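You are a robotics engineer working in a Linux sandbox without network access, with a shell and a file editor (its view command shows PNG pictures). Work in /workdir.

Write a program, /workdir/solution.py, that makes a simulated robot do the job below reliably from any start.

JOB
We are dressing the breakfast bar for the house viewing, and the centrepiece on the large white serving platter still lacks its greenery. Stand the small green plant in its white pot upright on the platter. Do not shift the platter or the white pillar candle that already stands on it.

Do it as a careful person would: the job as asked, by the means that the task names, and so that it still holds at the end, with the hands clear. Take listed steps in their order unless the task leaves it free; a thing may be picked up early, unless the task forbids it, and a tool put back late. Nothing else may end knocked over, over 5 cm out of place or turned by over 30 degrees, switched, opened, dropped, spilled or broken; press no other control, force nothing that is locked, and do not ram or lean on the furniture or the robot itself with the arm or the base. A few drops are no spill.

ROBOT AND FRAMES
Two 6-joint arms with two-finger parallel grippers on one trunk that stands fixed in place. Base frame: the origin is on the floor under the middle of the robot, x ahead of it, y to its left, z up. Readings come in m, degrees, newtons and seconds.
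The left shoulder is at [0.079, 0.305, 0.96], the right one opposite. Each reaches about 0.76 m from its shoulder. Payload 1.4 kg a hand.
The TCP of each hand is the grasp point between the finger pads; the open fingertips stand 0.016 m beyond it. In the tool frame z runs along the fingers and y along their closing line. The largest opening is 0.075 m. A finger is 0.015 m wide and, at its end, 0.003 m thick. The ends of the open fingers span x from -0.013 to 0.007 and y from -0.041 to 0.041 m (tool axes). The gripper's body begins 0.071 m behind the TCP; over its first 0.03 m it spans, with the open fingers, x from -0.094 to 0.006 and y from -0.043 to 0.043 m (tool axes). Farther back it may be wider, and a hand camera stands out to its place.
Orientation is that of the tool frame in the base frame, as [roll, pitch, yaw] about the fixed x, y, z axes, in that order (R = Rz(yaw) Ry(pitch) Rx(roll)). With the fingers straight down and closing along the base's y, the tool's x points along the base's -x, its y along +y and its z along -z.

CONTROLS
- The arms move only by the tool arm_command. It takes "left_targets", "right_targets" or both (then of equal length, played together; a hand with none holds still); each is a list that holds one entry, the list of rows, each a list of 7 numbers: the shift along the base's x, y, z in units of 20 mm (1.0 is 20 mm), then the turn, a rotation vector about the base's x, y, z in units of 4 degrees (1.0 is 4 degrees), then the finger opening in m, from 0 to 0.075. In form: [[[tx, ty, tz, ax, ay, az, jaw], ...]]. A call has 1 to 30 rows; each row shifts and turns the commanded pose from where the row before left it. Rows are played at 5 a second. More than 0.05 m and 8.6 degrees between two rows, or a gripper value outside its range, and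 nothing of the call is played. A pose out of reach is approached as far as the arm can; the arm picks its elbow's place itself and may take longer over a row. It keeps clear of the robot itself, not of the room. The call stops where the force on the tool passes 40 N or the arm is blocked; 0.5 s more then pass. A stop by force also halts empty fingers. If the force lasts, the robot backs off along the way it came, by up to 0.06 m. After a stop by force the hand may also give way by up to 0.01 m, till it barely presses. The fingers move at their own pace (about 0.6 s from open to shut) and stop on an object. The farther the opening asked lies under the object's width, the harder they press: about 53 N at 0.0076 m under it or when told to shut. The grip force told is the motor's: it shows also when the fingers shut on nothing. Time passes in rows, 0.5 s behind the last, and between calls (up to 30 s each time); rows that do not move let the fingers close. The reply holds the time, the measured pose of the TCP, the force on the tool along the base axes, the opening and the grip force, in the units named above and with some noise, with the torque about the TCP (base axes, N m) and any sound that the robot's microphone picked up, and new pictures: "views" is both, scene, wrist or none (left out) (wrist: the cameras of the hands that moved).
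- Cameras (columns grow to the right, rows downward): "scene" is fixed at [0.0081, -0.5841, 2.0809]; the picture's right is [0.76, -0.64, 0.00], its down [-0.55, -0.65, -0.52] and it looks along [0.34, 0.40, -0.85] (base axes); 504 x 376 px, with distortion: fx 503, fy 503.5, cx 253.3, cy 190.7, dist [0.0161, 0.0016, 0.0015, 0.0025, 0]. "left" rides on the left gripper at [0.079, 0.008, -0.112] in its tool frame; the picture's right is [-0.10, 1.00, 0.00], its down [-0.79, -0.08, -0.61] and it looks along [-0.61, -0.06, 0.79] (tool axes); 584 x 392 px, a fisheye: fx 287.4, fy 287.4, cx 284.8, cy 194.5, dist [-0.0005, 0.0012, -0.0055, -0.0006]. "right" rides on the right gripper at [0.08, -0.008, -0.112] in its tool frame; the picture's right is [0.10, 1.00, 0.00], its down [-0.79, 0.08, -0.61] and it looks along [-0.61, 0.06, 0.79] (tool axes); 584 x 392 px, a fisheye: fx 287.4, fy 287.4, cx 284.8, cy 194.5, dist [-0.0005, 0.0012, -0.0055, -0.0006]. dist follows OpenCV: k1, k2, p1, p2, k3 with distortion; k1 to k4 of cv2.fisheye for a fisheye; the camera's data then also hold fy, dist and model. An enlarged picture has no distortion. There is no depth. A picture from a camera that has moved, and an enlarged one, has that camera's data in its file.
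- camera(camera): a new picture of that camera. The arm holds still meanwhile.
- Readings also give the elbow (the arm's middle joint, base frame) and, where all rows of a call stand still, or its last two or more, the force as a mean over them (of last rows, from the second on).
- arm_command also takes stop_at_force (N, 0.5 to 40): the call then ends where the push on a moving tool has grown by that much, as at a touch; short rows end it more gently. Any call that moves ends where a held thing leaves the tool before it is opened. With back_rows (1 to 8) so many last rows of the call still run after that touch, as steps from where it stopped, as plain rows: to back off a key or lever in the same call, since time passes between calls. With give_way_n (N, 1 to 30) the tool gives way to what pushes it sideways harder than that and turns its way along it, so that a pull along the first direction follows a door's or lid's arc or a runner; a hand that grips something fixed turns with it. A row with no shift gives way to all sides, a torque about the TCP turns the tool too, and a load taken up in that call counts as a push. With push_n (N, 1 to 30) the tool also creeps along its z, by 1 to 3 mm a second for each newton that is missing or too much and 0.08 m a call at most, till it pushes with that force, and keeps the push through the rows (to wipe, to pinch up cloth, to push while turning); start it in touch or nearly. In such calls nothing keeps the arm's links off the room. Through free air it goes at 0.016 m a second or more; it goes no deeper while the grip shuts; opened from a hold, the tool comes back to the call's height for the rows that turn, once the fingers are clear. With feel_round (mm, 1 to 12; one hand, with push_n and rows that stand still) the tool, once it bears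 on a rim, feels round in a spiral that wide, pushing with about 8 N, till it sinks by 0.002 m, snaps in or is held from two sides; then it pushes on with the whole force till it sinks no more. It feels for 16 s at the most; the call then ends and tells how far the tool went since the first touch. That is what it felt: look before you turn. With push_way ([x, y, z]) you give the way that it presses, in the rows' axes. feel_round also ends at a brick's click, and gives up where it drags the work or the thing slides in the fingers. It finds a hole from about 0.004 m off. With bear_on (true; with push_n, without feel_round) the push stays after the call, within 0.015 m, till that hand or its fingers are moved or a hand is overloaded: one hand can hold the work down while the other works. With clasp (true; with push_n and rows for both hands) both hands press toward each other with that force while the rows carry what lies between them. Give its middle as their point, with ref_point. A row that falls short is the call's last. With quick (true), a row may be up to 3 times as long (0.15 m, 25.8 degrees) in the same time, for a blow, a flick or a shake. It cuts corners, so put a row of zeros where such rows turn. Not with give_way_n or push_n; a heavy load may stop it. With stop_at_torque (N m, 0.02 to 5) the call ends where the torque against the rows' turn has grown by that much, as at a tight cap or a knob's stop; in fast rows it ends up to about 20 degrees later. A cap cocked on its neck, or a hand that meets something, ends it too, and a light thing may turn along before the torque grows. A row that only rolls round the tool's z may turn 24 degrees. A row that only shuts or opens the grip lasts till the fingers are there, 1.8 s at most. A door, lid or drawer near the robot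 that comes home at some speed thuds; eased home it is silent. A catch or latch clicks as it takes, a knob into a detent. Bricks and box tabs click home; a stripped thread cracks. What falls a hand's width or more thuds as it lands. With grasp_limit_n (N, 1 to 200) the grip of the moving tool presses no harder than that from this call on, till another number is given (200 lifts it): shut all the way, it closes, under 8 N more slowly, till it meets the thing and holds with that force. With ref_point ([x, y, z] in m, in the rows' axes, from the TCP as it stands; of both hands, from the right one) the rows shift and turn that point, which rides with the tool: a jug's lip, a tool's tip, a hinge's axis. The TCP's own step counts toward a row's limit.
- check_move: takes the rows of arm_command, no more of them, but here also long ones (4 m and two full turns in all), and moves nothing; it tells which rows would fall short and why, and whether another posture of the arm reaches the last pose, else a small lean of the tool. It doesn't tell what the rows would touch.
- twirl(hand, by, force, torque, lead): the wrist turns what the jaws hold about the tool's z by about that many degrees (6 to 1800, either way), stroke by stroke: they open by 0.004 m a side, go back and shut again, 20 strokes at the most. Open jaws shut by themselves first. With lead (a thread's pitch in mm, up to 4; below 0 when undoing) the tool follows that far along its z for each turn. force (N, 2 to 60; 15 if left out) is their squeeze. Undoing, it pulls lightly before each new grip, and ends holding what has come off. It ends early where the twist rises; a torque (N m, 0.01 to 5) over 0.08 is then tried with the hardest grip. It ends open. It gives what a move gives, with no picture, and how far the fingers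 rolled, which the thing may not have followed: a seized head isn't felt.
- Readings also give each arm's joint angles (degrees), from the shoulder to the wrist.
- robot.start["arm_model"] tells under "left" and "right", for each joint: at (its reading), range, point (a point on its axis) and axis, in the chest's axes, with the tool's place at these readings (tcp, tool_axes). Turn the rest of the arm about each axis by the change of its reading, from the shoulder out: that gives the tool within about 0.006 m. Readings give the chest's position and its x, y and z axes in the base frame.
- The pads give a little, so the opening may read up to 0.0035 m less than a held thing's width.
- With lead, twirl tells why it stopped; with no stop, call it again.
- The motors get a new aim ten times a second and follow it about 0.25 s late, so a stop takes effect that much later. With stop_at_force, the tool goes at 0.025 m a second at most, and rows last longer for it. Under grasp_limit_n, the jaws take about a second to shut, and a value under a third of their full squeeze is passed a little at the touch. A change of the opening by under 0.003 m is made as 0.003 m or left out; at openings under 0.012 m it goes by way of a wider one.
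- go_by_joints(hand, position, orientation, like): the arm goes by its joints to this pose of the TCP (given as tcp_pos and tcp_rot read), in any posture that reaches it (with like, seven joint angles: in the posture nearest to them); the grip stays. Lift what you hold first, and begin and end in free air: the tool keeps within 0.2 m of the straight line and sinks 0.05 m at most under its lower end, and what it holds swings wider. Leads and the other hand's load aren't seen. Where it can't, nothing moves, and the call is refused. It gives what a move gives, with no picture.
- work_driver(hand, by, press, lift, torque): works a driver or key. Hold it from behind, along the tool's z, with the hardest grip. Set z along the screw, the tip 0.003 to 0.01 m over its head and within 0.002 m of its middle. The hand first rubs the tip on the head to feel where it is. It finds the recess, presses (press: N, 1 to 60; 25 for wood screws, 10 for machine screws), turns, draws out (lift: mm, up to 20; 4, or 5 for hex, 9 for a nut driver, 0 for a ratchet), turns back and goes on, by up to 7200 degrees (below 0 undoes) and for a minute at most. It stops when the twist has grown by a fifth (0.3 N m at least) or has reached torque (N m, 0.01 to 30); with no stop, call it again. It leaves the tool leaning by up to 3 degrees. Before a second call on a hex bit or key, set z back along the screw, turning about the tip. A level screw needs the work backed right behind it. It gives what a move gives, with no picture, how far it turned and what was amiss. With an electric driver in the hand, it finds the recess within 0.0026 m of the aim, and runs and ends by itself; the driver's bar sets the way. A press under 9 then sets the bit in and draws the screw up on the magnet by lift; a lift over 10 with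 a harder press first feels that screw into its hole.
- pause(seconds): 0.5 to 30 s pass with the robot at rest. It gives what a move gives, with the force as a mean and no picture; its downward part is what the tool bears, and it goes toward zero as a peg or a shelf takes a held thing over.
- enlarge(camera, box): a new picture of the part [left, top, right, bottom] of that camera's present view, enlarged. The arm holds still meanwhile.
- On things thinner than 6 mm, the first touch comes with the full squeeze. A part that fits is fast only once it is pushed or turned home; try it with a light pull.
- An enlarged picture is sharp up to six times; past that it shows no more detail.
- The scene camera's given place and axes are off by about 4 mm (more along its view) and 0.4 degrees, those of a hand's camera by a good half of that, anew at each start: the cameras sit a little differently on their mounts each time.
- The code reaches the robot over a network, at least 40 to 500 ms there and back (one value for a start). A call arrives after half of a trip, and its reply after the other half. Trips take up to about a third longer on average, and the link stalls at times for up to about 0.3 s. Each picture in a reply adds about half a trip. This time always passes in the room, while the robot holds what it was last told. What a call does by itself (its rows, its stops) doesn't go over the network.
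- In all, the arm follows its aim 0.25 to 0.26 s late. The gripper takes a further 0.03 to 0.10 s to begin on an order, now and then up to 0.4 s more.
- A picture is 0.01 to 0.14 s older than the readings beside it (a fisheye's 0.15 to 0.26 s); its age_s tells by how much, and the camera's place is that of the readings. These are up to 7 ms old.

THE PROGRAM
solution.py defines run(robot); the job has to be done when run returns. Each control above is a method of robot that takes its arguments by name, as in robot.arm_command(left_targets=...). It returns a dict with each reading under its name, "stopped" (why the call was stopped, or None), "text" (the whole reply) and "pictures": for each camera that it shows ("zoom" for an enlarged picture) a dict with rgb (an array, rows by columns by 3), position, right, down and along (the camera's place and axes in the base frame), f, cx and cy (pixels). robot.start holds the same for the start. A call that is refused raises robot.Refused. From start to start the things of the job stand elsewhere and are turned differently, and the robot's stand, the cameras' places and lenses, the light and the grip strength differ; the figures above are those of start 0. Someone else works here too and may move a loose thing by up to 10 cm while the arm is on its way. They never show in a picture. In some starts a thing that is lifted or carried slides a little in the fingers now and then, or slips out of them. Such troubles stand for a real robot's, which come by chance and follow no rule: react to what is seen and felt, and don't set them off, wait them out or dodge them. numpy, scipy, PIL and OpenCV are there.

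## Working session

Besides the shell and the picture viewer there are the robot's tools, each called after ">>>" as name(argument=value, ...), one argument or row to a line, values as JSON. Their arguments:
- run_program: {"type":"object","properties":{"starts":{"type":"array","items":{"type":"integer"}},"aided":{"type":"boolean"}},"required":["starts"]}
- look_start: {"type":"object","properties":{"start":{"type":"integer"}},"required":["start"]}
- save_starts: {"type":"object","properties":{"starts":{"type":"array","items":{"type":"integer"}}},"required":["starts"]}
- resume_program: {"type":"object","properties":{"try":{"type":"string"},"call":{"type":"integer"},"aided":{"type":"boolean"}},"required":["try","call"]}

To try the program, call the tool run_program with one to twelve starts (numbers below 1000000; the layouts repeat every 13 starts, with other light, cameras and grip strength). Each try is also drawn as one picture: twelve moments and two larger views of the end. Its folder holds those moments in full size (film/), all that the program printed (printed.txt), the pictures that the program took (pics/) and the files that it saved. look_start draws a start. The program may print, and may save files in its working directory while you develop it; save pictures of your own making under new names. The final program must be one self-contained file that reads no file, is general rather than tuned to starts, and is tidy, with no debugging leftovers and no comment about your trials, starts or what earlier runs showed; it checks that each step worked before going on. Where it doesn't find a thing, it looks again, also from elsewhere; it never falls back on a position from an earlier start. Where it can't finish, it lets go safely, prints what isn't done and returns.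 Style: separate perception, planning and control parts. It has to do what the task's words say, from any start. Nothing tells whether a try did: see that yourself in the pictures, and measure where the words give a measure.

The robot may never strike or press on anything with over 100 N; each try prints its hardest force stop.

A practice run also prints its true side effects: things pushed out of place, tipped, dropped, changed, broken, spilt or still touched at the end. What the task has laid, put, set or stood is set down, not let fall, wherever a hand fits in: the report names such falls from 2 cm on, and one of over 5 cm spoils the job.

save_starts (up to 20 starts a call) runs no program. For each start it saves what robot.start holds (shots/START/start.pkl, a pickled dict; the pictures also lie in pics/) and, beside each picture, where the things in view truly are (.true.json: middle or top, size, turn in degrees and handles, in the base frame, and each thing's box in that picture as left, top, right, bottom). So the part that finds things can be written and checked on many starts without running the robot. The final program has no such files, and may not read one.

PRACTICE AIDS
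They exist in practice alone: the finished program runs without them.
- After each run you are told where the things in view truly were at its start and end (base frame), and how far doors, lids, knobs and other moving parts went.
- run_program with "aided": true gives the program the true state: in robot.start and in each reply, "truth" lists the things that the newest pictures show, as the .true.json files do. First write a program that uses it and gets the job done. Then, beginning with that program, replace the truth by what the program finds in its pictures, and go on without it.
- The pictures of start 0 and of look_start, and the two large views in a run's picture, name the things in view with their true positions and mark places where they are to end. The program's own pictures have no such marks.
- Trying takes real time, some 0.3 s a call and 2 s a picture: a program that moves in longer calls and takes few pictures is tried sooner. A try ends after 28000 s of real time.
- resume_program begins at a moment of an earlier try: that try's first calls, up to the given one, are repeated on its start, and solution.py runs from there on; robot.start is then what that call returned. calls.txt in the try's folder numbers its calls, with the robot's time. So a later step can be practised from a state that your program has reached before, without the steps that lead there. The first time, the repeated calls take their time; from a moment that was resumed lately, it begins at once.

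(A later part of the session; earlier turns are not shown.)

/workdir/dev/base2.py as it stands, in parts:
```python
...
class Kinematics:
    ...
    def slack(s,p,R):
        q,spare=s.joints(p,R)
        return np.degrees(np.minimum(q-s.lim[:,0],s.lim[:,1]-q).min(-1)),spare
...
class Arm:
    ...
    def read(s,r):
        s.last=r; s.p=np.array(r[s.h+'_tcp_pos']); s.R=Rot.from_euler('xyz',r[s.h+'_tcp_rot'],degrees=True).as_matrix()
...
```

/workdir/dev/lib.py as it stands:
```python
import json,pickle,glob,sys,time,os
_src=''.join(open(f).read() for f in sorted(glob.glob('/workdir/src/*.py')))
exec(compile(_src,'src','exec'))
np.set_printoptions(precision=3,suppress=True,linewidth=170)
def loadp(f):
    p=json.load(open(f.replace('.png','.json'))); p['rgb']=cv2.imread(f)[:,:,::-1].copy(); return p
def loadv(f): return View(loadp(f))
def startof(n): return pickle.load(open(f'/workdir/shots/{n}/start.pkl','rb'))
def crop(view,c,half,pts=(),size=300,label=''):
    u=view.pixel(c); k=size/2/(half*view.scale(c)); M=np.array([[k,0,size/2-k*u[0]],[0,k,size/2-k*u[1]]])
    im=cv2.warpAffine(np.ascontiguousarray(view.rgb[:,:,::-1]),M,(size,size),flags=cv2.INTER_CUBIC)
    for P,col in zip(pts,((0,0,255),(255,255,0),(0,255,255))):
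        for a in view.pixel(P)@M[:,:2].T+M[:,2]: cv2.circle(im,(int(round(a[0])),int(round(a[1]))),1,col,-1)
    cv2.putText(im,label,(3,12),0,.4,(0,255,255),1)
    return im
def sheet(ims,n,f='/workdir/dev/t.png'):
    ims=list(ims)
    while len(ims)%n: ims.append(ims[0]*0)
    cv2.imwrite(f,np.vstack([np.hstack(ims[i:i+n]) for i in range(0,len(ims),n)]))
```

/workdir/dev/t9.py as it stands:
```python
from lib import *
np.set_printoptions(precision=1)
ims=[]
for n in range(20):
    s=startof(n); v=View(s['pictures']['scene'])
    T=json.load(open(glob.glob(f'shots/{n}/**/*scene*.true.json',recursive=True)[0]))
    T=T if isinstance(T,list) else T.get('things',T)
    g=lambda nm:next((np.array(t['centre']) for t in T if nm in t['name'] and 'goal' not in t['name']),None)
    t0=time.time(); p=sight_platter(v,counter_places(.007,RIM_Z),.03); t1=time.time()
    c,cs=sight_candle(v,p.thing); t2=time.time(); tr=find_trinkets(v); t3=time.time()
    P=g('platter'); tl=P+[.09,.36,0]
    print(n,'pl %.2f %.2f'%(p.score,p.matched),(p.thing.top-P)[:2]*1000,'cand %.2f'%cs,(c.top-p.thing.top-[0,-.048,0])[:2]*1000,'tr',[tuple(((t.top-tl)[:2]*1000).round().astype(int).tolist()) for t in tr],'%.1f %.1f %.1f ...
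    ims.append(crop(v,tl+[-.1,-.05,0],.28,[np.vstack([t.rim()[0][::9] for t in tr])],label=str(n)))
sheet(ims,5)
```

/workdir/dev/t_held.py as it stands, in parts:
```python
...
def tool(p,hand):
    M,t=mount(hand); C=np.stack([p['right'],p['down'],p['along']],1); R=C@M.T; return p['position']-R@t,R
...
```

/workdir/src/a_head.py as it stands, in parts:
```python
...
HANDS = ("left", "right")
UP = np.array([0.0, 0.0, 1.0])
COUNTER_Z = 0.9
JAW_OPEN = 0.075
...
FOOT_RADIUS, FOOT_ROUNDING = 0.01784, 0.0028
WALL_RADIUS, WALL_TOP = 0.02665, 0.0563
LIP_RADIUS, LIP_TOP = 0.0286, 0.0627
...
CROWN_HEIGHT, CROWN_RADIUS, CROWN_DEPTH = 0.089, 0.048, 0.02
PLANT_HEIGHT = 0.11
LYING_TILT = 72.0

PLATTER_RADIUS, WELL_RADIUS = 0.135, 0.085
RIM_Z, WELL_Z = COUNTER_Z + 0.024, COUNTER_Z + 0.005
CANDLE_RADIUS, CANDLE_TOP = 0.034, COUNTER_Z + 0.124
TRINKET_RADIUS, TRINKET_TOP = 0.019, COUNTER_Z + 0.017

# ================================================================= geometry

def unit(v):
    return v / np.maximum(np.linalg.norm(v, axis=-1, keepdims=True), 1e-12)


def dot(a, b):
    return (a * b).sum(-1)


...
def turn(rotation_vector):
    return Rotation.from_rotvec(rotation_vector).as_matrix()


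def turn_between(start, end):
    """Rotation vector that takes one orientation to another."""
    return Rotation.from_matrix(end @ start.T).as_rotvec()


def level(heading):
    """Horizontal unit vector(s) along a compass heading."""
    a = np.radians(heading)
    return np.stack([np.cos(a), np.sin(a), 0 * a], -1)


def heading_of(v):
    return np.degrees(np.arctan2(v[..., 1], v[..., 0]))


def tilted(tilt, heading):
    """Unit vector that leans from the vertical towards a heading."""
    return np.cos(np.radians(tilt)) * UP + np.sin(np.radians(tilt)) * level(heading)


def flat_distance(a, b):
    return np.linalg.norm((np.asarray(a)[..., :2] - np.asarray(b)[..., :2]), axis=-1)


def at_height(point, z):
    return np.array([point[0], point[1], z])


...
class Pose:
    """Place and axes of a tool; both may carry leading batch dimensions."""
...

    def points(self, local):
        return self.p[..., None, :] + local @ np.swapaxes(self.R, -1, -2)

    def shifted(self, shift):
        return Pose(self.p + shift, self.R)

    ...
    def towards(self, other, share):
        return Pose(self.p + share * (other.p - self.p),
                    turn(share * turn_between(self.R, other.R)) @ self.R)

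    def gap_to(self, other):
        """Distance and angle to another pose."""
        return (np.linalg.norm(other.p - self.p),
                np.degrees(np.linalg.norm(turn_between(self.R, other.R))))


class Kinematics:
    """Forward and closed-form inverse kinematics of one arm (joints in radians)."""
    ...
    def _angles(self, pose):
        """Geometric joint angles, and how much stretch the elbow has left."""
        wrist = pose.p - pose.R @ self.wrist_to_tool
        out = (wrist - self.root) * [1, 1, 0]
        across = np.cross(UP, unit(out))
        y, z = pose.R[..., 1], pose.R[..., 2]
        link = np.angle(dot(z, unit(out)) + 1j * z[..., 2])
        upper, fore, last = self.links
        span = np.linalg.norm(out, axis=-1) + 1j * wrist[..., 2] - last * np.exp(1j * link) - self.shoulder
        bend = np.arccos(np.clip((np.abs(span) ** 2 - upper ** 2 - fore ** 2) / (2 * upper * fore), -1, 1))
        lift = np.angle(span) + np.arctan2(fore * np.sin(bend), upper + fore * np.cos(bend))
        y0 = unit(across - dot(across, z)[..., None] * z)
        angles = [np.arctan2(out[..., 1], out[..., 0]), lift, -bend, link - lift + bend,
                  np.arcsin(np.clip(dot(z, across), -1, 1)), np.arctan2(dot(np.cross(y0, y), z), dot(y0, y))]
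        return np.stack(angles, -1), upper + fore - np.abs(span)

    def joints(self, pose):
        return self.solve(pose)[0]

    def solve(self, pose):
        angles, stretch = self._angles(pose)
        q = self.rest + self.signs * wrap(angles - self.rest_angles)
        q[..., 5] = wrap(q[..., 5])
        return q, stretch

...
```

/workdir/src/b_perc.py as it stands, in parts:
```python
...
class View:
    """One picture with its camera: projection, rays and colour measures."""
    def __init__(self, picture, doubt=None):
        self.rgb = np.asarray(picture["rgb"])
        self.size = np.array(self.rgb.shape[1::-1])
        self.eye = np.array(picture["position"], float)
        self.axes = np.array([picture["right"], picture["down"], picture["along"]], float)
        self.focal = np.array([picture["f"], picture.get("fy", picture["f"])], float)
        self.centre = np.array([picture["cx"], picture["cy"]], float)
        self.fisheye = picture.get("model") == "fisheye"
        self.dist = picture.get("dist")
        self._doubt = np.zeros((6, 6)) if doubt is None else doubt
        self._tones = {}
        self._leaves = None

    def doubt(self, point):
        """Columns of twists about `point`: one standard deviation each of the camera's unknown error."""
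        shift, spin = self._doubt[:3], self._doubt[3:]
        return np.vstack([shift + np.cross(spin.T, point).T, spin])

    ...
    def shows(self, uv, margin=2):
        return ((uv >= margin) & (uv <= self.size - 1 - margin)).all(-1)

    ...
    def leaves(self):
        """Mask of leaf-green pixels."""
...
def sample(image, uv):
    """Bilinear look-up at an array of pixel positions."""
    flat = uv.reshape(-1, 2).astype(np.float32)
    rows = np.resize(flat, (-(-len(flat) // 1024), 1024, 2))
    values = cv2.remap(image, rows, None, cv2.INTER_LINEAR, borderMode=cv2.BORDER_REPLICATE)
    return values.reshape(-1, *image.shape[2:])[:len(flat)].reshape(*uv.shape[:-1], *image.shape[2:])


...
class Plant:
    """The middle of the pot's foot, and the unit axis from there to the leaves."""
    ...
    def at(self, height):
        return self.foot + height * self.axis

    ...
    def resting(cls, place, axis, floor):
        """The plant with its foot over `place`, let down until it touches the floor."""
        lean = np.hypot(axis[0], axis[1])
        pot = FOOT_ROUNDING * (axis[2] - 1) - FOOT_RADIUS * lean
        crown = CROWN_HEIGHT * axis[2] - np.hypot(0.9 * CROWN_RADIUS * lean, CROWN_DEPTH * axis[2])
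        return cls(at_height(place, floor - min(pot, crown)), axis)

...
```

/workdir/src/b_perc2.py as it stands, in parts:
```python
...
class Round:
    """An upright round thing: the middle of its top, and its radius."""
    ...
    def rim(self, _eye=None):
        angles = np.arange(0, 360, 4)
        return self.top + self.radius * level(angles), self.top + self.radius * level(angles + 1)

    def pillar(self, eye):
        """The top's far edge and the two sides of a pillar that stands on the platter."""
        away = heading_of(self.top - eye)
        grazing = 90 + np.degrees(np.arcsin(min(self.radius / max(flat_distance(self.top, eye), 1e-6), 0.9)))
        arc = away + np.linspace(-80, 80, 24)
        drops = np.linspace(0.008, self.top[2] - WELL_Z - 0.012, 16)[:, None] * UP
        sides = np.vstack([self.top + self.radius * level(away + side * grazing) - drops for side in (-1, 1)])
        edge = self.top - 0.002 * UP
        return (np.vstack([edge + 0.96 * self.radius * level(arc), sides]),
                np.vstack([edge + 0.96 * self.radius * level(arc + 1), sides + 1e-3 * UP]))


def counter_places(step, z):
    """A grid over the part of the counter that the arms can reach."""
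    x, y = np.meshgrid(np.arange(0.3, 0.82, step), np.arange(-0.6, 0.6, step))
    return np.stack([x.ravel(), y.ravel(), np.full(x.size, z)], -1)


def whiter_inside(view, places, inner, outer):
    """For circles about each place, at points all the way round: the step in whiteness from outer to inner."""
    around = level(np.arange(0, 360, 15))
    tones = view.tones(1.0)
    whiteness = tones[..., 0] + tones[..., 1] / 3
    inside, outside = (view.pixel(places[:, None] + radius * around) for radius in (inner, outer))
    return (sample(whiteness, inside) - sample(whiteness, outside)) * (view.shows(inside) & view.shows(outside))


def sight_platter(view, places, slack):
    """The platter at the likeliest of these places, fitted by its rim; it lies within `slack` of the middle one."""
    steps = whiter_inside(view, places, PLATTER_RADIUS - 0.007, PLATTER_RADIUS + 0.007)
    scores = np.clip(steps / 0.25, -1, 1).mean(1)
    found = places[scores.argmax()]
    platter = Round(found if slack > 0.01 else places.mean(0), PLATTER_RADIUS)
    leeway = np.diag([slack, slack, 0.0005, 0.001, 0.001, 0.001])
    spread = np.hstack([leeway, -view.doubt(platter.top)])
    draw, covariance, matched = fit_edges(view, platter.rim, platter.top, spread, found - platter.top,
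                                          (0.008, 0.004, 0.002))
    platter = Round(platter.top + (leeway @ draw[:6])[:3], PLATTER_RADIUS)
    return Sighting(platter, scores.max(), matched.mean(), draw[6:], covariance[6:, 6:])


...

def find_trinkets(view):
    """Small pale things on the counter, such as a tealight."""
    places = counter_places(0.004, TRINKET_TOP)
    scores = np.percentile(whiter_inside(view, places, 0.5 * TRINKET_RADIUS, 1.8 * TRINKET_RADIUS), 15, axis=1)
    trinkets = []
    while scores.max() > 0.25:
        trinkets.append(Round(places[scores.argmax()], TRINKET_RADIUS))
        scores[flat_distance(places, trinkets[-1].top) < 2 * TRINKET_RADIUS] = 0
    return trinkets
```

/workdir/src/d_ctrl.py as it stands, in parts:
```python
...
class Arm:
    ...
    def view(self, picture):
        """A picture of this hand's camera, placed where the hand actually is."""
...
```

View /workdir/dev/t.png

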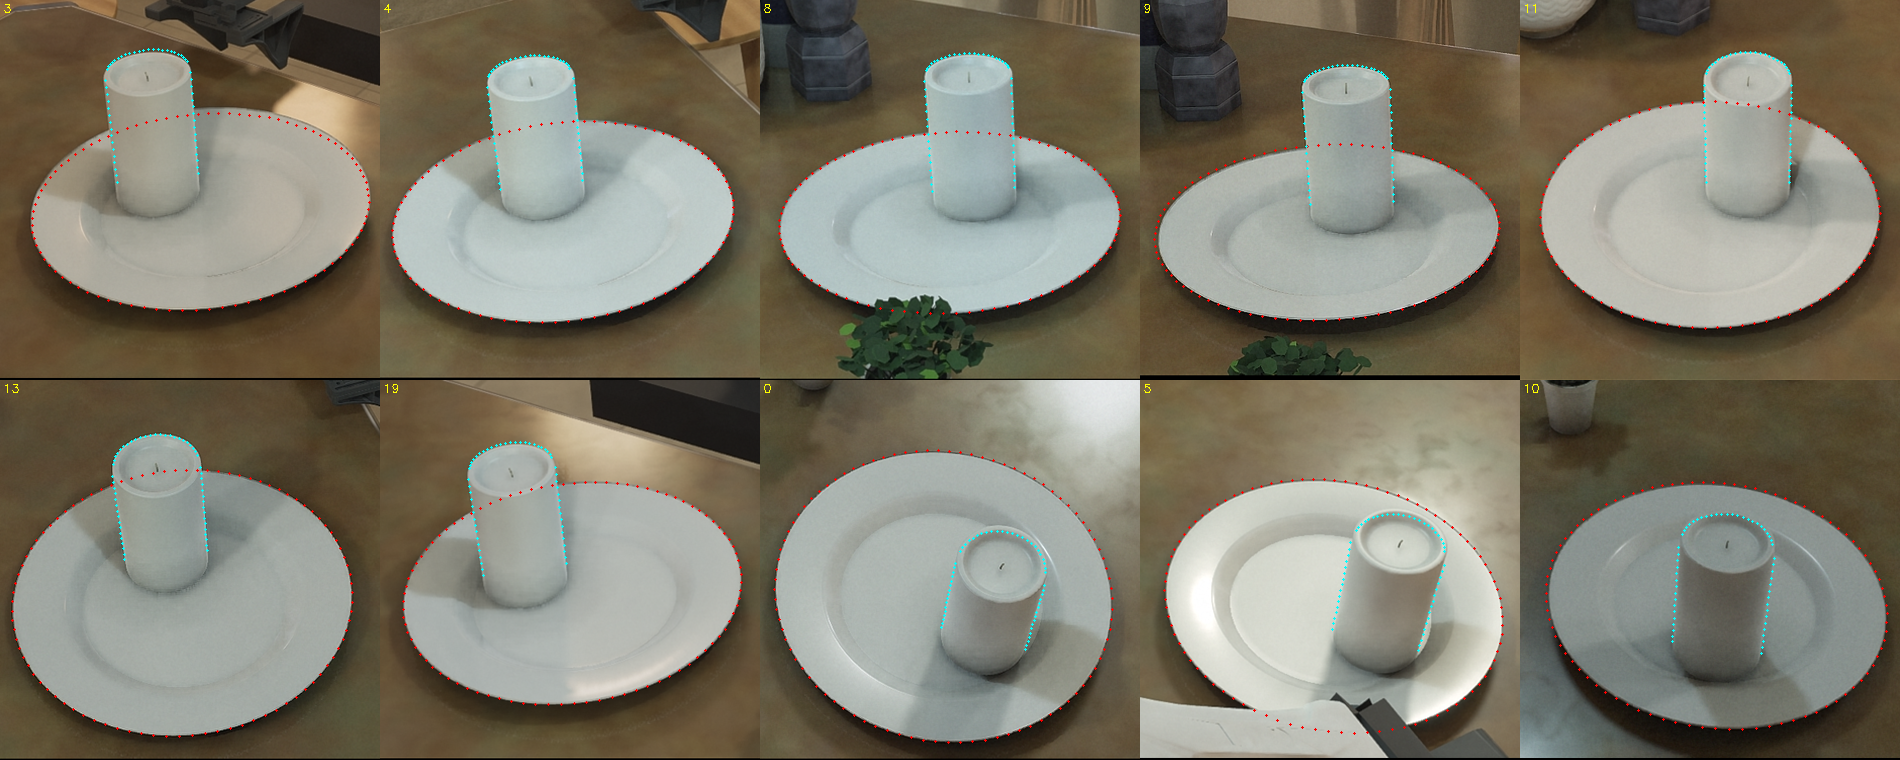

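```bash
cd /workdir; python3 - <<'EOF'
s=open('src/b_perc.py').read()
s=s.replace("np.zeros((6, 6)) if doubt is None else doubt","doubt")
s=s.replace('''        shift, spin = self._doubt[:3], self._doubt[3:]
''','''        if self._doubt is None:     # the fixed camera sets the frame; only its distance is left open
            return np.concatenate([0.012 * unit(point - self.eye), np.zeros(3)])[:, None]
        shift, spin = self._doubt[:3], self._doubt[3:]
''')
open('src/b_perc.py','w').write(s)
s=open('src/b_perc2.py').read()
a=s.index('    def pillar'); b=s.index('def counter_places')
s=s[:a]+'''    def pillar(self, eye):
        """The top's far edge, the foot's near edge and the two sides of a pillar on the platter."""
        away = heading_of(self.top - eye)
        grazing = 90 + np.degrees(np.arcsin(min(self.radius / max(flat_distance(self.top, eye), 1e-6), 0.9)))
        arc, foot = away + np.linspace(-80, 80, 20), at_height(self.top, WELL_Z + 0.003)
        drops = np.linspace(0.008, self.top[2] - WELL_Z - 0.012, 16)[:, None] * UP
        sides = np.vstack([self.top + self.radius * level(away + side * grazing) - drops for side in (-1, 1)])
        ends = [np.vstack([self.top - 0.002 * UP + self.radius * level(angles), foot - self.radius * level(angles)])
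                for angles in (arc, arc + 1)]
        return np.vstack([ends[0], sides]), np.vstack([ends[1], sides + 1e-3 * UP])


'''+s[b:]
a=s.index('def find_trinkets')
s=s[:a]+'''def find_trinkets(view, plant):
    """Small pale things on the counter, such as a tealight."""
    places = counter_places(0.004, TRINKET_TOP)
    steps = np.sort(whiter_inside(view, places, 0.5 * TRINKET_RADIUS, 1.8 * TRINKET_RADIUS), axis=1)
    seen = np.isfinite(steps).sum(1)
    scores = np.where(seen >= 9, steps[np.arange(len(steps)), seen // 6], 0.0)
    for height in np.linspace(0, CROWN_HEIGHT, 5):
        rays = unit(places - view.eye)
        scores[np.linalg.norm(np.cross(rays, plant.at(height) - view.eye), axis=1) < LIP_RADIUS] = 0
    trinkets = []
    while scores.max() > 0.35:
        trinkets.append(Round(places[scores.argmax()], TRINKET_RADIUS))
        scores[flat_distance(places, trinkets[-1].top) < 2 * TRINKET_RADIUS] = 0
    return trinkets
'''
s=s.replace('''    return (sample(whiteness, inside) - sample(whiteness, outside)) * (view.shows(inside) & view.shows(outside))''','''    steps = sample(whiteness, inside) - sample(whiteness, outside)
    return np.where(view.shows(inside, 0) & view.shows(outside, 0), steps, np.nan)''')
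s=s.replace("scores = np.clip(steps / 0.25, -1, 1).mean(1)","scores = np.nan_to_num(np.clip(steps / 0.25, -1, 1)).mean(1)")
open('src/b_perc2.py','w').write(s)
s=open('dev/t9.py').read()
s=s.replace("tr=find_trinkets(v)","tr=find_trinkets(v,Plant(at_height(g('small pot'),.9),UP))").replace("[np.vstack([t.rim()[0][::9] for t in tr])]","[t.rim()[0][::9] for t in tr]")
open('dev/t9.py','w').write(s)
EOF
python3 dev/t9.py | sed 's/.*tr/tr/'; python3 dev/t10.py
```

```text
tr [(-12, -2), (156, -630), (-300, -762)] 0.2 0.1 0.4
tr [(-8, 2), (156, -622)] 0.2 0.1 0.4
tr [(6, 12), (166, -624), (-230, 252)] 0.2 0.1 0.3
tr [(-12, 4), (-336, -484), (40, -740), (-324, 144)] 0.2 0.1 0.3
tr [(8, -2)] 0.2 0.1 0.3
tr [(-4, -6)] 0.2 0.1 0.4
tr [(-6, -8), (158, -640), (-218, 288)] 0.2 0.1 0.3
tr [(0, -2)] 0.2 0.1 0.3
tr [(-4, 4)] 0.2 0.1 0.3
tr [(-8, 14), (116, 370)] 0.2 0.1 0.4
tr [(4, -4)] 0.2 0.1 0.3
tr [(-4, -2)] 0.2 0.1 0.3
tr [(-4, 2), (156, -638)] 0.2 0.1 0.3
tr [(8, 10), (-308, -674)] 0.1 0.1 0.3
tr [(12, -2)] 0.1 0.1 0.3
tr [(6, 4), (182, -404), (198, 292)] 0.1 0.1 0.3
tr [(-4, -4), (156, -628)] 0.1 0.1 0.3
tr [(-12, -14), (152, -638)] 0.1 0.1 0.3
tr [(0, -2)] 0.1 0.1 0.3
tr [(-2, -8), (94, 48), (78, 104)] 0.1 0.1 0.3
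3 el 36 pl 0.87 0.76 [13.8 -9.5] R 137.1 cand 0.75 [8.5 0.6] plant 0.82 0.98 tilt 0 [ 15.6 -15.5]
4 el 36 pl 0.94 0.91 [-2.4  5.8] R 135.8 cand 0.77 [6.3 0.2] plant 0.79 0.98 tilt 0 [0.3 3.1]
8 el 32 pl 0.92 0.83 [-6.4  1. ] R 135.6 cand 0.73 [ 0. -0.] plant 0.72 0.96 tilt 0 [-4.9 -0.3]
9 el 30 pl 0.96 0.91 [-23.6   2.5] R 133.8 cand 0.74 [-1.8  0.8] plant 0.79 0.98 tilt 0 [-14.9   0.6]
11 el 42 pl 0.94 0.94 [-0.2  0.4] R 135.3 cand 0.74 [-0.  0.] plant 0.47 0.75 tilt 0 [ 6.8 -2.4]
13 el 51 pl 0.92 0.91 [-7.2  7.6] R 135.0 cand 0.74 [0. 0.] plant 0.52 0.62 tilt 0 [-6.7  6.2]
19 el 41 pl 0.91 0.94 [ 4.1 -1.6] R 135.4 cand 0.74 [0. 0.] plant 0.71 0.98 tilt 0 [ 6.3 -2.6]
0 el 59 pl 0.98 1.00 [-8.1  2.9] R 134.4 cand 0.61 [-2.8 -0.4] plant 0.57 0.77 tilt 0 [-7.2  5.9]
5 el 48 pl 0.82 0.88 [-9.8 -4.9] R 134.3 cand 0.67 [-2.8 -0.6] plant 0.74 0.98 tilt 0 [-7.  -6.6]
10 el 45 pl 1.00 1.00 [-4.3 -5.5] R 134.0 cand 0.62 [-4.  -0.4] plant 0.84 0.98 tilt 0 [ 0.1 -8.5]
```

```bash
cd /workdir; cat > src/c_plan.py <<'EOF'


# ================================================================= planning

def finger_profile():
    """A finger's outline in the tool's x and z, with its thickness, from the straight edge round to the heel."""
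    corners = np.array([(0.008, -0.055, 0.020), (0.005, 0.016, 0.004), (-0.008, 0.016, 0.004), (-0.017, 0.0, 0.006),
                        (-0.034, -0.016, 0.010), (-0.054, -0.033, 0.015), (-0.074, -0.042, 0.020),
                        (-0.090, -0.046, 0.022)])
    pieces = [np.linspace(a, b, count, endpoint=False)
              for a, b, count in zip(corners, corners[1:], (9, 1, 1, 2, 4, 3, 2))]
    return np.vstack([*pieces, corners[-1:]])


def hand_points():
    """Points on the fingers (from shut on the pot to wide open), the body, the camera and the wrist."""
    points = [(x, side * y, z) for x, z, thickness in finger_profile()[8:] for side in (-1, 1)
              for y in (WALL_RADIUS, JAW_OPEN / 2 + thickness)]
    for x, half, z in ((0.008, 0.057, -0.055), (-0.094, 0.045, -0.07), (-0.094, 0.045, -0.1), (0.1, 0.02, -0.112),
                       (0.105, 0.02, -0.135), (-0.08, 0.04, -0.2), (0.0, 0.04, -0.2)):
        points += [(x, -half, z), (x, half, z)]
    return np.array(points)


def plant_points():
    """Points on the plant's outside, about its own upright axis."""
    return np.vstack([radius * level(np.arange(0, 360, 30)) + height * UP for radius, height in
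                      ((0.02, 0.0), (LIP_RADIUS, LIP_TOP), (0.055, 0.076), (0.05, 0.1), (0.03, PLANT_HEIGHT))])


HAND_POINTS, PLANT_POINTS = hand_points(), plant_points()


@dataclass
class Surface:
    """The counter with what stands on it."""
    platter: Round
    candle: Round
    trinkets: tuple = ()

    def floor(self, points, margin=0.0):
        """Height of the counter or the platter; each place counts as lying `margin` nearer to the rim."""
        out = flat_distance(points, self.platter.top)
        dish = np.interp(out + margin, (WELL_RADIUS, WELL_RADIUS + 0.014, PLATTER_RADIUS),
                         (WELL_Z, WELL_Z + 0.01, RIM_Z))
        return np.where(out < PLATTER_RADIUS + margin, dish, COUNTER_Z)

    def clearance(self, points, margin, trinkets=True):
        """The least height of the points (last axis but one) over what is under them."""
        z = self.floor(points, margin)
        for thing in (self.candle, *(self.trinkets if trinkets else ())):
            under = flat_distance(points, thing.top) < thing.radius + margin + 0.004
            z = np.where(under, np.maximum(z, thing.top[2]), z)
        return (points[..., 2] - z).min(-1)


def grip_pose(lean, height, short=0.0):
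    """The tool beside an upright plant at the origin, pointing along +x and `lean` degrees down."""
    lean, height, short = np.broadcast_arrays(np.radians(lean), height, short)
    sin, cos, zero = np.sin(lean), np.cos(lean), 0 * lean
    axes = [np.stack(v, -1) for v in ((sin, zero, cos), (zero, zero - 1, zero), (cos, zero, -sin))]
    return Pose(np.stack([-short, zero, height], -1), np.stack(axes, -1))


def grip_on(plant, tool):
    """The grip that results when the jaws shut and draw the plant into their middle plane."""
    closing = tool.R[:, 1]
    axis = unit(plant.axis - (plant.axis @ closing) * closing)
    forward = np.cross(axis, closing)
    foot = plant.at(0.035) - 0.035 * axis
    lean = np.degrees(np.arctan2(-tool.R[:, 2] @ axis, tool.R[:, 2] @ forward))
    return grip_pose(lean, (tool.p - foot) @ axis, (foot - tool.p) @ forward)


def held_plant(tool, grip):
    frame = tool @ grip.inverse()
    return Plant(frame.p, frame.R[:, 2])


def usable_grips():
    """Grips on the pot that keep the fingers fairly clear of the leaves, and their costs."""
    standing = [(lean, height) for lean in range(34, 55, 4) for height in np.arange(0.028, 0.05, 0.003)]
    others = [(lean, height) for lean in range(-250, 30, 10) for height in (0.03, 0.04)]
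    lean, height = np.array(standing + others).T
    grips = grip_pose(lean, height, 0.002)
    x, z, _ = finger_profile().T
    outline = grips.points(np.stack([x, 0 * x, z], -1))
    outline = np.concatenate([outline[:, :-1] + share * np.diff(outline, axis=1) for share in (0, 0.33, 0.67)], 1)
    into_leaves = np.where(np.abs(outline[..., 0]) < 0.039, outline[..., 2], 0).max(1) - 0.076
    costs = np.maximum(into_leaves, 0) / 0.008 + np.abs(height - 0.042) / 0.03
    return grips[into_leaves < 0.016], costs[into_leaves < 0.016]


def way_out(hold, axis):
    """The direction in which a hand backs off a plant: along the fingers, but staying under the leaves."""
    back = -hold.R[..., 2]
    rise = dot(back, axis)[..., None]
    outward = back - rise * axis
    return unit(outward + np.minimum(rise, 0.27 * np.linalg.norm(outward, axis=-1, keepdims=True)) * axis)


def holds_on(plants, grips, skews=(0.0,)):
    """Tool poses [plant, grip, way] for every way round each plant, and turned about the fingers by each skew."""
    feet, axes = np.array([p.foot for p in plants]), np.array([p.axis for p in plants])
    sideways = np.cross(UP, axes)
    sideways = np.where(np.linalg.norm(sideways, axis=1, keepdims=True) < 0.05, np.cross(axes, [1.0, 0, 0]), sideways)
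    frames = np.stack([np.cross(unit(sideways), axes), unit(sideways), axes], -1)
    around = turn(np.radians(np.arange(0, 360, 5.0))[:, None] * UP)
    holds = Pose(feet[:, None, None], frames[:, None, None] @ around) @ grips[:, None]
    turned = [holds.R @ turn(np.radians(skew) * UP) for skew in skews]
    return Pose(np.concatenate([holds.p] * len(skews), 2), np.concatenate(turned, 2))


@dataclass
class Move:
    """One arm's hold on the plant, either to take it up or to put it down."""
    arm: object
    hold: Pose
    plant: Plant
    cost: float

    def backed(self, distance, rise=0.0):
        return self.hold.shifted(distance * way_out(self.hold, self.plant.axis) + rise * UP)


class Planner:
    """Chooses holds and stopovers so that the plant ends upright on the platter in few, safe carries."""

    CARRY_COST = 4.0
    SIDES = (-1, 1)     # the hand keeps rolled to one side during a carry, so that the plant never turns over

    def __init__(self, arms, surface):
        self.arms, self.surface = arms, surface
        self.grips, self.grip_costs = usable_grips()
        goals, goal_costs = self._platter_places()
        self.places = goals + self._counter_places()
        self.goal_count = len(goals)
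        tables = np.array([self._hold_table(arm) for arm in arms]) + self.grip_costs / 2   # arm, side, place, grip
        self.to_go = np.concatenate([goal_costs, np.full(len(self.places) - len(goals), np.inf)])
        for _ in range(4):
            self.once_held = (tables + self.to_go[:, None]).min(2) + self.CARRY_COST
            self.to_go[len(goals):] = (tables + self.once_held[:, :, None]).min((0, 1, 3))[len(goals):]

    def _platter_places(self):
        """Places on the platter's flat well, the cheaper the farther from the candle."""
        spots = at_height(self.surface.platter.top, WELL_Z) + (WELL_RADIUS - 0.025) * level(np.arange(0, 360, 7.5))
        room = flat_distance(spots, self.surface.candle.top) - CANDLE_RADIUS - CROWN_RADIUS
        return [Plant(spot, UP) for spot in spots[room > 0.004]], np.maximum(0.022 - room[room > 0.004], 0) / 0.005

    def _counter_places(self):
        """Stopovers between the arms, no nearer to the counter's edge than the platter reaches."""
        platter, places = self.surface.platter.top, []
        side = 1 if platter[1] < 0.1 else -1
        for x in (-0.11, -0.07, -0.03):
            for y in (0.22, 0.27, 0.32, 0.37):
                middle = platter + [x, side * y, 0]
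                if all(flat_distance(middle, t.top) > t.radius + 0.085 for t in self.surface.trinkets):
                    places.append(Plant(at_height(middle, COUNTER_Z), UP))
                    places += [Plant.resting(middle - 0.05 * level(heading), tilted(LYING_TILT - 4, heading), COUNTER_Z)
                               for heading in range(0, 360, 30)]
        return places

    def _hold_table(self, arm):
        rows = []
        for plant in self.places:
            costs, joints = self._hold_costs(arm, holds_on([plant], self.grips)[0], plant)
            rows.append([np.where(self._on_side(joints, side), costs, np.inf).min(1) for side in self.SIDES])
        return np.swapaxes(rows, 0, 1)

    @staticmethod
    def _on_side(joints, side):
        return side * joints[..., 5] > -np.radians(40)

    def _hold_costs(self, arm, holds, plant):
        """Cost of each hold, from its reach and its clearance and those of the way to it; also its joints."""
        costs, joints = np.full(holds.p.shape[:-1], np.inf), np.zeros((*holds.p.shape[:-1], 6))
        usable = holds.R[..., 2, 2] < -0.3
        joints[usable], slack = arm.reach(holds[usable])
        usable[usable], slack = slack > 1.5, slack[slack > 1.5]
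        holds = holds[usable]
        back = way_out(holds, plant.axis)
        points = holds.points(HAND_POINTS)
        gap = self.surface.clearance(points, 0.003, trinkets=False)
        cost = np.maximum(9 - slack, 0) / 4 + np.maximum(0.005 - gap, 0) / 0.002
        cost += np.where(gap < 0, np.inf, 0) + 3.0 * (self.surface.clearance(points, 0.003) < 0)
        for distance, rise in ((0.02, 0.008), (0.05, 0.02), (NEAR_LOOK, 0.02)):
            shift = distance * back + rise * UP
            cost += np.where(self.surface.clearance(points + shift[:, None], 0.003, trinkets=False) < 0.002, np.inf, 0)
        look = holds.shifted(NEAR_LOOK * back)
        cost += np.maximum(3 - arm.reach(look)[1], 0) / 2
        wrist = arm.kinematics.wrist(look)
        for other in self.arms:
            if other is not arm:
                cost += np.maximum(0.19 - flat_distance(wrist, other.home.p), 0) / 0.02
        costs[usable] = cost + np.maximum(0.13 - wrist[:, 0], 0) / 0.01
        return costs, joints

    @staticmethod
    def _travel_costs(arm, joints):
        return np.linalg.norm(joints - arm.joints, axis=-1) * 0.5

    def pick(self, plant, failed=()):
        """The best way to take the plant up, or None; holds like those that failed are avoided."""
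        skews = np.array([0.0, -5, 5, -10, 10, -15, 15])
        holds = holds_on([plant], self.grips, skews)[0]
        extra = np.repeat((skews / 8) ** 2, holds.p.shape[1] // len(skews)) + self.grip_costs[:, None] / 2
        for move in failed:
            if flat_distance(move.plant.foot, plant.foot) < 0.03:
                extra = extra + 2.0 * (dot(holds.R[..., 2], move.hold.R[:, 2]) > np.cos(np.radians(12)))
        moves = []
        for arm, once_held in zip(self.arms, self.once_held):
            costs, joints = self._hold_costs(arm, holds, plant)
            costs += np.min([np.where(self._on_side(joints, side), rest[:, None], np.inf)
                             for side, rest in zip(self.SIDES, once_held)], 0)
            costs += extra + self._travel_costs(arm, joints)
            best = np.unravel_index(costs.argmin(), costs.shape)
            moves.append(Move(arm, holds[best], plant, costs[best]))
        return cheapest(moves)

    def put(self, arm, grip, platter_allowed=True):
        """The best way to put down the plant that is held with this grip, or None."""
        variants = [(lean, drop) for lean in (0, -3, 3, -6, 6) for drop in (0.0, 0.003, 0.006, 0.009)]
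        tipped = [grip.turned(np.radians([0, lean, 0]), np.zeros(3)).shifted(
            (drop + FOOT_RADIUS * abs(np.radians(lean))) * UP) for lean, drop in variants]
        grips = Pose(np.array([g.p for g in tipped]), np.array([g.R for g in tipped]))
        extra = np.array([(lean / 3.5) ** 2 + drop / 0.003 for lean, drop in variants])[:, None]
        sides = [side for side in self.SIDES if self._on_side(arm.joints, side)]
        moves = []
        for index in range(0 if platter_allowed else self.goal_count, len(self.places)):
            plant = self.places[index]
            holds = holds_on([plant], grips)[0]
            costs, joints = self._hold_costs(arm, holds, plant)
            costs += np.where(np.any([self._on_side(joints, side) for side in sides], 0), 0, np.inf)
            costs += extra + self._travel_costs(arm, joints) + self.to_go[index]
            best = np.unravel_index(costs.argmin(), costs.shape)
            moves.append(Move(arm, holds[best], plant, costs[best]))
        return cheapest(moves)

    def way_in(self, move):
        """Poses from the near look to the hold, raised where the hand has to pass over something."""
        poses, rise = [move.hold], 0.0
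        for distance in np.linspace(0, NEAR_LOOK, 16)[1:]:
            gap = self.surface.clearance(move.backed(distance).points(HAND_POINTS), 0.006)
            rise = min(max(rise, 0.006 - gap), 0.5 * distance)
            poses.append(move.backed(distance, rise))
        return poses[::-1]

    def carry_route(self, arm, grip, goal):
        """Poses that take the held plant to a goal, low over the counter, so that it cannot fall far."""
        points = np.vstack([HAND_POINTS, grip.inverse().points(PLANT_POINTS)])
        return self._route(arm, goal, lambda pose: 0.014 - self.surface.clearance(pose.points(points), 0.015))

    def travel_route(self, arm, goal):
        """Poses that take the empty hand to a goal, above everything on the counter."""
        return self._route(arm, goal, lambda pose: max(TRAVEL_Z - pose.points(HAND_POINTS)[:, 2].min(), 0))

    @staticmethod
    def _route(arm, goal, rise_needed):
        """The straight way by the joints, with the shoulder turned to give each pose the height that it needs."""
        start, end = arm.joints, arm.reach(goal)[0]
        count = 2 + int(max(np.degrees(np.abs(end - start).max()) / 3, arm.pose.gap_to(goal)[0] / 0.012))
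        joints = np.linspace(start, end, count)
        apart = np.abs(np.subtract.outer(range(count), range(count)))
        rises = np.zeros(count)
        for _ in range(3):
            poses = [arm.pose_at(q, rise) for q, rise in zip(joints, rises)]
            rises = (rises + [rise_needed(pose) for pose in poses] - 0.006 * apart).max(1)
        return [arm.pose_at(q, rise) for q, rise in zip(joints, rises)]


def cheapest(moves):
    return min((move for move in moves if np.isfinite(move.cost)), key=lambda move: move.cost, default=None)
EOF
cat > src/d_ctrl.py <<'EOF'


# ================================================================== control

class Interrupted(Exception):
    """A move did not go as told."""


class Arm:
    """One arm.  Its readings are a little off; poses going in and out here are corrected for that.

    The error is modelled as an offset for each joint and a level shift, and is learnt from the hand's camera.
    """

    ERROR_DOUBT = np.array([*np.radians([1.1, 0.8, 0.8, 2.5, 2.5, 2.5]), 0.008, 0.008])
    ERROR_DRIFT = np.array([*np.radians([0.2, 0.2, 0.2, 0.4, 0.4, 0.4]), 0.004, 0.004])
    FRICTION = np.radians([0.17, 0.68, 0.42, 0.26, 0.4, 0.28])    # how far each joint trails its command

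    def __init__(self, robot, hand):
        self.robot, self.hand = robot, hand
        self.kinematics = Kinematics(robot.start, hand)
        self.error = np.zeros(8)
        self.error_covariance = np.diag(self.ERROR_DOUBT ** 2)
        self.sag, self.direction = np.zeros(6), np.zeros(6)
        self.jaw = JAW_OPEN
        self._note(robot.start)
        self.aim = self.reading
        self.home = Pose(at_height(self.reading.p - [0.02, 0, 0], COUNTER_Z + 0.1), self.reading.R)

    def _note(self, reply):
        self.reading = Pose(np.array(reply[f"{self.hand}_tcp_pos"]),
                            Rotation.from_euler("xyz", reply[f"{self.hand}_tcp_rot"], degrees=True).as_matrix())
        self.joints = self.kinematics.solve(self.reading)[0]
        self.gap = reply[f"{self.hand}_finger_gap"]

    def _pose_with(self, joints, error):
        return self.kinematics.pose(joints + error[:6]).shifted([*error[6:], 0])

    @property
    def pose(self):
        return self._pose_with(self.joints, self.error)

    def pose_at(self, joints, rise):
        """The pose at these readings, with the shoulder turned further so that the hand rises."""
        radius = flat_distance(self._pose_with(joints, self.error).p, self.kinematics.root)
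        return self._pose_with(joints - np.eye(6)[1] * rise / radius, self.error)

    def reach(self, pose):
        """The readings at a pose, and how many degrees the joints have to spare there."""
        joints, stretch = self.kinematics.solve(pose.shifted([*-self.error[6:], 0]))
        joints = joints - self.error[:6]
        low, high = self.kinematics.limits.T
        return joints, np.minimum(np.degrees(np.minimum(joints - low, high - joints).min(-1)), stretch / 0.002)

    # ---- the hand's camera

    def view(self, picture):
        """A picture of this hand's camera, placed where the hand actually is."""
        pose = self.pose
        correction = pose @ self.reading.inverse()
        moved = dict(picture, position=correction.p + correction.R @ np.array(picture["position"]))
        for axis in ("right", "down", "along"):
            moved[axis] = correction.R @ np.array(picture[axis])
        twists = []
        for nudge in self._error_spread().T:
            change = self._pose_with(self.joints, self.error + 0.01 * nudge) @ pose.inverse()
            twists.append(100 * np.concatenate([change.p, Rotation.from_matrix(change.R).as_rotvec()]))
        return View(moved, np.array(twists).T)

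    def _error_spread(self):
        return np.linalg.cholesky(self.error_covariance + np.diag(self.ERROR_DRIFT ** 2))

    def learn(self, sighting):
        """Improve the error model from a sighting made with this hand's camera."""
        spread = self._error_spread()
        self.error = self.error + spread @ sighting.camera_draw
        self.error_covariance = spread @ sighting.camera_covariance @ spread.T

    # ---- moving

    def _play(self, aims, **options):
        """Send the aims, which are poses as the joints read them, as rows."""
        rows = []
        for aim in aims:
            spin = np.degrees(turn_between(self.aim.R, aim.R))
            rows.append([float(v) for v in (*((aim.p - self.aim.p) / 0.02), *(spin / 4), self.jaw)])
            self.aim = aim
        for first in range(0, len(rows), 30):
            try:
                reply = self.robot.arm_command(**{f"{self.hand}_targets": [rows[first:first + 30]]}, **options)
            except self.robot.Refused as refusal:
                self.aim = self.reading
                raise Interrupted(f"a move was refused: {refusal}") from refusal
            self._note(reply)
            if reply["stopped"]:
                self.aim = self.reading
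                raise Interrupted(reply["stopped"])
        distance, angle = self.reading.gap_to(self.aim)
        if distance > 0.03 or angle > 7:
            self.aim = self.reading
            raise Interrupted(f"the {self.hand} hand did not get where it was sent")

    def follow(self, poses, step=0.025, spin=5.0):
        """Pass through the poses in straight lines, leading each joint by its friction."""
        low, high = self.kinematics.limits.T + np.radians([[0.3], [-0.3]])
        aims, last, joints, before = [], self.pose, self.joints, self.joints
        for pose in poses:
            distance, angle = last.gap_to(pose)
            count = int(max(1, np.ceil(distance / step - 0.2), np.ceil(angle / spin - 0.2)))
            for i in range(count):
                previous, joints = joints, self.reach(last.towards(pose, (i + 1) / count))[0]
                moving = np.abs(joints - previous) > np.radians(0.02)
                self.direction = np.where(moving, np.sign(joints - previous), self.direction)
                command = np.clip(joints + self.direction * self.FRICTION - self.sag, low, high)
                aims += self._split(aims[-1] if aims else self.aim, self.kinematics.pose(command))
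            last = pose
        self._play(aims + aims[-1:])
        surprise = np.clip(self.joints - command + self.direction * self.FRICTION - self.sag, -0.01, 0.01)
        moved = np.abs(self.joints - before) > np.radians(0.15)
        self.sag = np.clip(self.sag + np.where(moved, 0.6, 0.3) * surprise, -0.025, 0.025)

    @staticmethod
    def _split(start, end):
        """The end pose, with as many poses before it as keep each row within its limits."""
        distance, angle = start.gap_to(end)
        count = 1 + int(max(distance / 0.045, angle / 8))
        return [start.towards(end, (i + 1) / count) for i in range(count)]

    def settle(self, pose, tolerance=0.002):
        """Make up for what the last move fell short of a pose."""
        for _ in range(2):
            if self.pose.gap_to(pose)[0] > tolerance:
                self.follow([pose], step=0.004)

    def set_jaw(self, opening, **options):
        self.jaw = min(opening, JAW_OPEN)
        self._play([self.aim] * 4, **options)

    @property
    def holds_pot(self):
        return self.jaw == 0 and 2 * FOOT_RADIUS < self.gap < 2 * LIP_RADIUS + 0.004
EOF
python3 - <<'EOF'
s=open('/workdir/src/a_head.py').read()
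s=s.replace('''    def points(self, local):''','''    def __getitem__(self, index):
        return Pose(self.p[index], self.R[index])

    def __matmul__(self, other):
        return Pose(self.p + (self.R @ other.p[..., None])[..., 0], self.R @ other.R)

    def inverse(self):
        return Pose(-self.p @ self.R, self.R.T)

    def points(self, local):''')
s=s.replace('''        wrist = pose.p - pose.R @ self.wrist_to_tool
''','''        wrist = self.wrist(pose)
''')
s=s.replace('''    def joints(self, pose):
        return self.solve(pose)[0]
''','''    def wrist(self, pose):
        return pose.p - pose.R @ self.wrist_to_tool
''')
s=s.replace("PLATTER_RADIUS, WELL_RADIUS = 0.135, 0.085","PLATTER_RADIUS, WELL_RADIUS = 0.135, 0.079")
s=s.replace('''

# ================================================================= geometry''','''
NEAR_LOOK, FAR_LOOK = 0.105, 0.135      # how far from its hold a hand stands to look at the pot
TRAVEL_Z = CANDLE_TOP + 0.025
GRIP_FORCE = 35.0


# ================================================================= geometry''')
s=s.replace('''    return np.linalg.norm((np.asarray(a)[..., :2] - np.asarray(b)[..., :2]), axis=-1)''','''    return np.hypot(a[..., 0] - b[..., 0], a[..., 1] - b[..., 1])''')
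open('/workdir/src/a_head.py','w').write(s)
EOF
cat >> dev/lib.py <<'EOF'
LAY={0:(.641,.074,164,.57,-.17),1:(.669,.183,-171,.57,-.07),2:(.42,.138,-64,.52,-.12),3:(.443,.053,-173,.57,-.22),4:(.488,.301,-138,.57,-.07),5:(.479,.115,0,.57,-.17),6:(.548,.048,170,.52,-.22),7:(.547,.161,84,.57,-.17),8:(.481,.025,-147,.57,-.22),9:(.472,.019,-92,.57,-.27),10:(.433,.135,95,.57,-.12),11:(.515,.202,-106,.57,-.17),12:(.542,.068,-18,.57,-.27)}
class Fake:
    def __init__(s,n): s.start=startof(n)
def world(n):
    x,y,yaw,px,py=LAY[n]; r=Fake(n); arms=[Arm(r,h) for h in HANDS]
    S=Surface(Round(np.array([px,py,RIM_Z]),PLATTER_RADIUS),Round(np.array([px,py-.048,CANDLE_TOP]),CANDLE_RADIUS),(Round(np.array([px+.09,py+.36,TRINKET_TOP]),.019),))
    return arms,S,Plant(np.array([x,y,.9])-.008*level(np.array(yaw)),UP)
def gtxt(g): return 'lean %.0f h %.0f'%(np.degrees(np.arctan2(-g.R[2,2],g.R[0,2])),g.p[2]*1000)
def mtxt(m):
    q,sl=m.arm.reach(m.hold); z=m.hold.R[:,2]
    return '%s %s hd %.0f pitch %.0f roll %.0f j6 %.0f slack %.0f cost %.1f at (%.3f %.3f) tilt %.0f/%.0f'%(m.arm.hand[0],gtxt(grip_on(m.plant,m.hold)),heading_of(z),np.degrees(np.arcsin(-z[2])),np.degrees(np.arcsin(m.hold.R[2,1])),np.degrees(q[5]),sl,m.cost,*m.plant.foot[:2],m.plant.tilt,heading_of(m.plant.axis))
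EOF
cat > dev/t11.py <<'EOF'
from lib import *
for n in range(13):
    arms,S,pl=world(n); t0=time.time(); P=Planner(arms,S); t1=time.time()
    print(n,'table %.1fs'%(t1-t0),len(P.places),len(P.grip_costs),'finite',np.isfinite(P.to_go).mean().round(2))
    for k in range(3):
        t0=time.time(); m=P.pick(pl)
        if not m: print('   none'); break
        t1=time.time(); m.arm.joints=m.arm.reach(m.hold)[0]; u=P.put(m.arm,grip_on(pl,m.hold))
        print('   pick',mtxt(m),'%.1fs'%(t1-t0)); print('   put ',mtxt(u),'gap %.0f'%(1000*S.clearance(u.hold.points(HAND_POINTS),.003)),'cand %.0f'%(1000*flat_distance(u.plant.foot,S.candle.top)),'%.1fs'%(time.time()-t1))
        pl=u.plant
        if pl.foot[2]>.904 and pl.tilt<1: break
EOF
python3 dev/t11.py
```

```text
0 table 4.8s 173 84 finite 1.0
   none
1 table 5.0s 173 84 finite 1.0
   pick l lean 47 h 46 hd 35 pitch 46 roll 10 j6 -116 slack 2 cost 17.7 at (0.677 0.184) tilt 0/0 0.1s
   put  l lean 50 h 47 hd 25 pitch 50 roll 0 j6 -113 slack 3 cost 3.6 at (0.543 -0.023) tilt 0/0 gap 6 cand 99 1.4s
2 table 5.9s 173 84 finite 1.0
   pick l lean 50 h 40 hd -95 pitch 50 roll 0 j6 86 slack 29 cost 8.1 at (0.416 0.145) tilt 0/0 0.3s
   put  l lean 50 h 40 hd -100 pitch 50 roll 0 j6 111 slack 5 cost 2.4 at (0.499 -0.070) tilt 0/0 gap 6 cand 100 1.5s
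3 table 5.2s 173 84 finite 1.0
   pick r lean 54 h 34 hd -20 pitch 54 roll 0 j6 -106 slack 12 cost 6.8 at (0.451 0.054) tilt 0/0 0.2s
   put  r lean 54 h 34 hd -50 pitch 54 roll 0 j6 -103 slack 15 cost 0.7 at (0.563 -0.166) tilt 0/0 gap 5 cand 102 1.1s
4 table 4.6s 173 84 finite 1.0
   pick l lean 50 h 37 hd -70 pitch 50 roll 0 j6 90 slack 28 cost 8.7 at (0.494 0.306) tilt 0/0 0.2s
   put  l lean 50 h 37 hd -90 pitch 50 roll 0 j6 115 slack 3 cost 2.9 at (0.556 -0.018) tilt 0/0 gap 5 cand 101 1.4s
5 table 4.0s 173 84 finite 1.0
   pick r lean 50 h 40 hd -10 pitch 50 roll -3 j6 -112 slack 6 cost 8.6 at (0.471 0.115) tilt 0/0 0.2s
   put  r lean 50 h 40 hd -45 pitch 50 roll 0 j6 -102 slack 16 cost 0.8 at (0.556 -0.118) tilt 0/0 gap 6 cand 101 0.7s
6 table 5.7s 173 84 finite 1.0
   pick l lean 50 h 28 hd 35 pitch 50 roll 0 j6 -107 slack 11 cost 11.4 at (0.556 0.047) tilt 0/0 0.1s
   put  l lean 50 h 28 hd 30 pitch 50 roll 0 j6 -92 slack 26 cost 6.0 at (0.410 0.000) tilt 0/0 gap 5 cand 290 1.3s
   pick r lean 54 h 34 hd -20 pitch 54 roll 0 j6 -106 slack 12 cost 6.8 at (0.410 0.000) tilt 0/0 0.3s
   put  r lean 54 h 34 hd -50 pitch 54 roll 0 j6 -99 slack 19 cost 0.7 at (0.513 -0.166) tilt 0/0 gap 5 cand 102 1.0s
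7 table 4.6s 173 84 finite 1.0
   pick l lean 46 h 37 hd -80 pitch 46 roll 0 j6 104 slack 14 cost 12.3 at (0.546 0.153) tilt 0/0 0.1s
   put  l lean 46 h 37 hd 31 pitch 61 roll -18 j6 103 slack 15 cost 7.0 at (0.485 0.093) tilt 68/-120 gap 5 cand 323 1.2s
   pick r lean 54 h 40 hd 40 pitch 55 roll -18 j6 -29 slack 29 cost 7.0 at (0.485 0.093) tilt 68/-120 0.3s
   put  r lean 54 h 40 hd -40 pitch 54 roll 0 j6 -109 slack 9 cost 1.3 at (0.563 -0.116) tilt 0/0 gap 8 cand 102 0.7s
8 table 4.8s 173 84 finite 1.0
   pick r lean 54 h 34 hd -25 pitch 54 roll 0 j6 -106 slack 12 cost 6.9 at (0.488 0.029) tilt 0/0 0.2s
   put  r lean 54 h 34 hd -50 pitch 54 roll 0 j6 -103 slack 15 cost 0.6 at (0.563 -0.166) tilt 0/0 gap 5 cand 102 0.9s
9 table 4.9s 173 84 finite 1.0
   pick r lean 54 h 34 hd -25 pitch 54 roll 0 j6 -105 slack 13 cost 6.8 at (0.472 0.027) tilt 0/0 0.2s
   put  r lean 54 h 34 hd -55 pitch 54 roll 0 j6 -103 slack 15 cost 0.7 at (0.570 -0.216) tilt 0/0 gap 5 cand 102 1.1s
10 table 4.7s 173 84 finite 1.0
   pick r lean 50 h 40 hd -10 pitch 50 roll -3 j6 -107 slack 9 cost 8.1 at (0.434 0.127) tilt 0/0 0.3s
   put  r lean 50 h 40 hd -35 pitch 50 roll 0 j6 -109 slack 9 cost 1.1 at (0.549 -0.070) tilt 0/0 gap 6 cand 100 0.7s
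11 table 4.8s 173 84 finite 1.0
   pick l lean 110 h 30 hd -20 pitch 70 roll 0 j6 -9 slack 29 cost 11.1 at (0.517 0.210) tilt 0/0 0.2s
   put  l lean 110 h 30 hd -40 pitch 70 roll 0 j6 -8 slack 26 cost 5.9 at (0.460 0.050) tilt 0/0 gap 13 cand 290 1.1s
   pick r lean 54 h 34 hd -20 pitch 54 roll 0 j6 -108 slack 10 cost 7.0 at (0.460 0.050) tilt 0/0 0.2s
   put  r lean 54 h 34 hd -40 pitch 54 roll 0 j6 -109 slack 9 cost 0.8 at (0.556 -0.118) tilt 0/0 gap 5 cand 101 0.8s
12 table 4.7s 173 84 finite 1.0
   pick r lean 50 h 40 hd -15 pitch 50 roll -3 j6 -116 slack 2 cost 9.4 at (0.534 0.070) tilt 0/0 0.1s
   put  r lean 50 h 40 hd -55 pitch 50 roll 0 j6 -102 slack 16 cost 0.9 at (0.563 -0.216) tilt 0/0 gap 6 cand 102 1.0s
```

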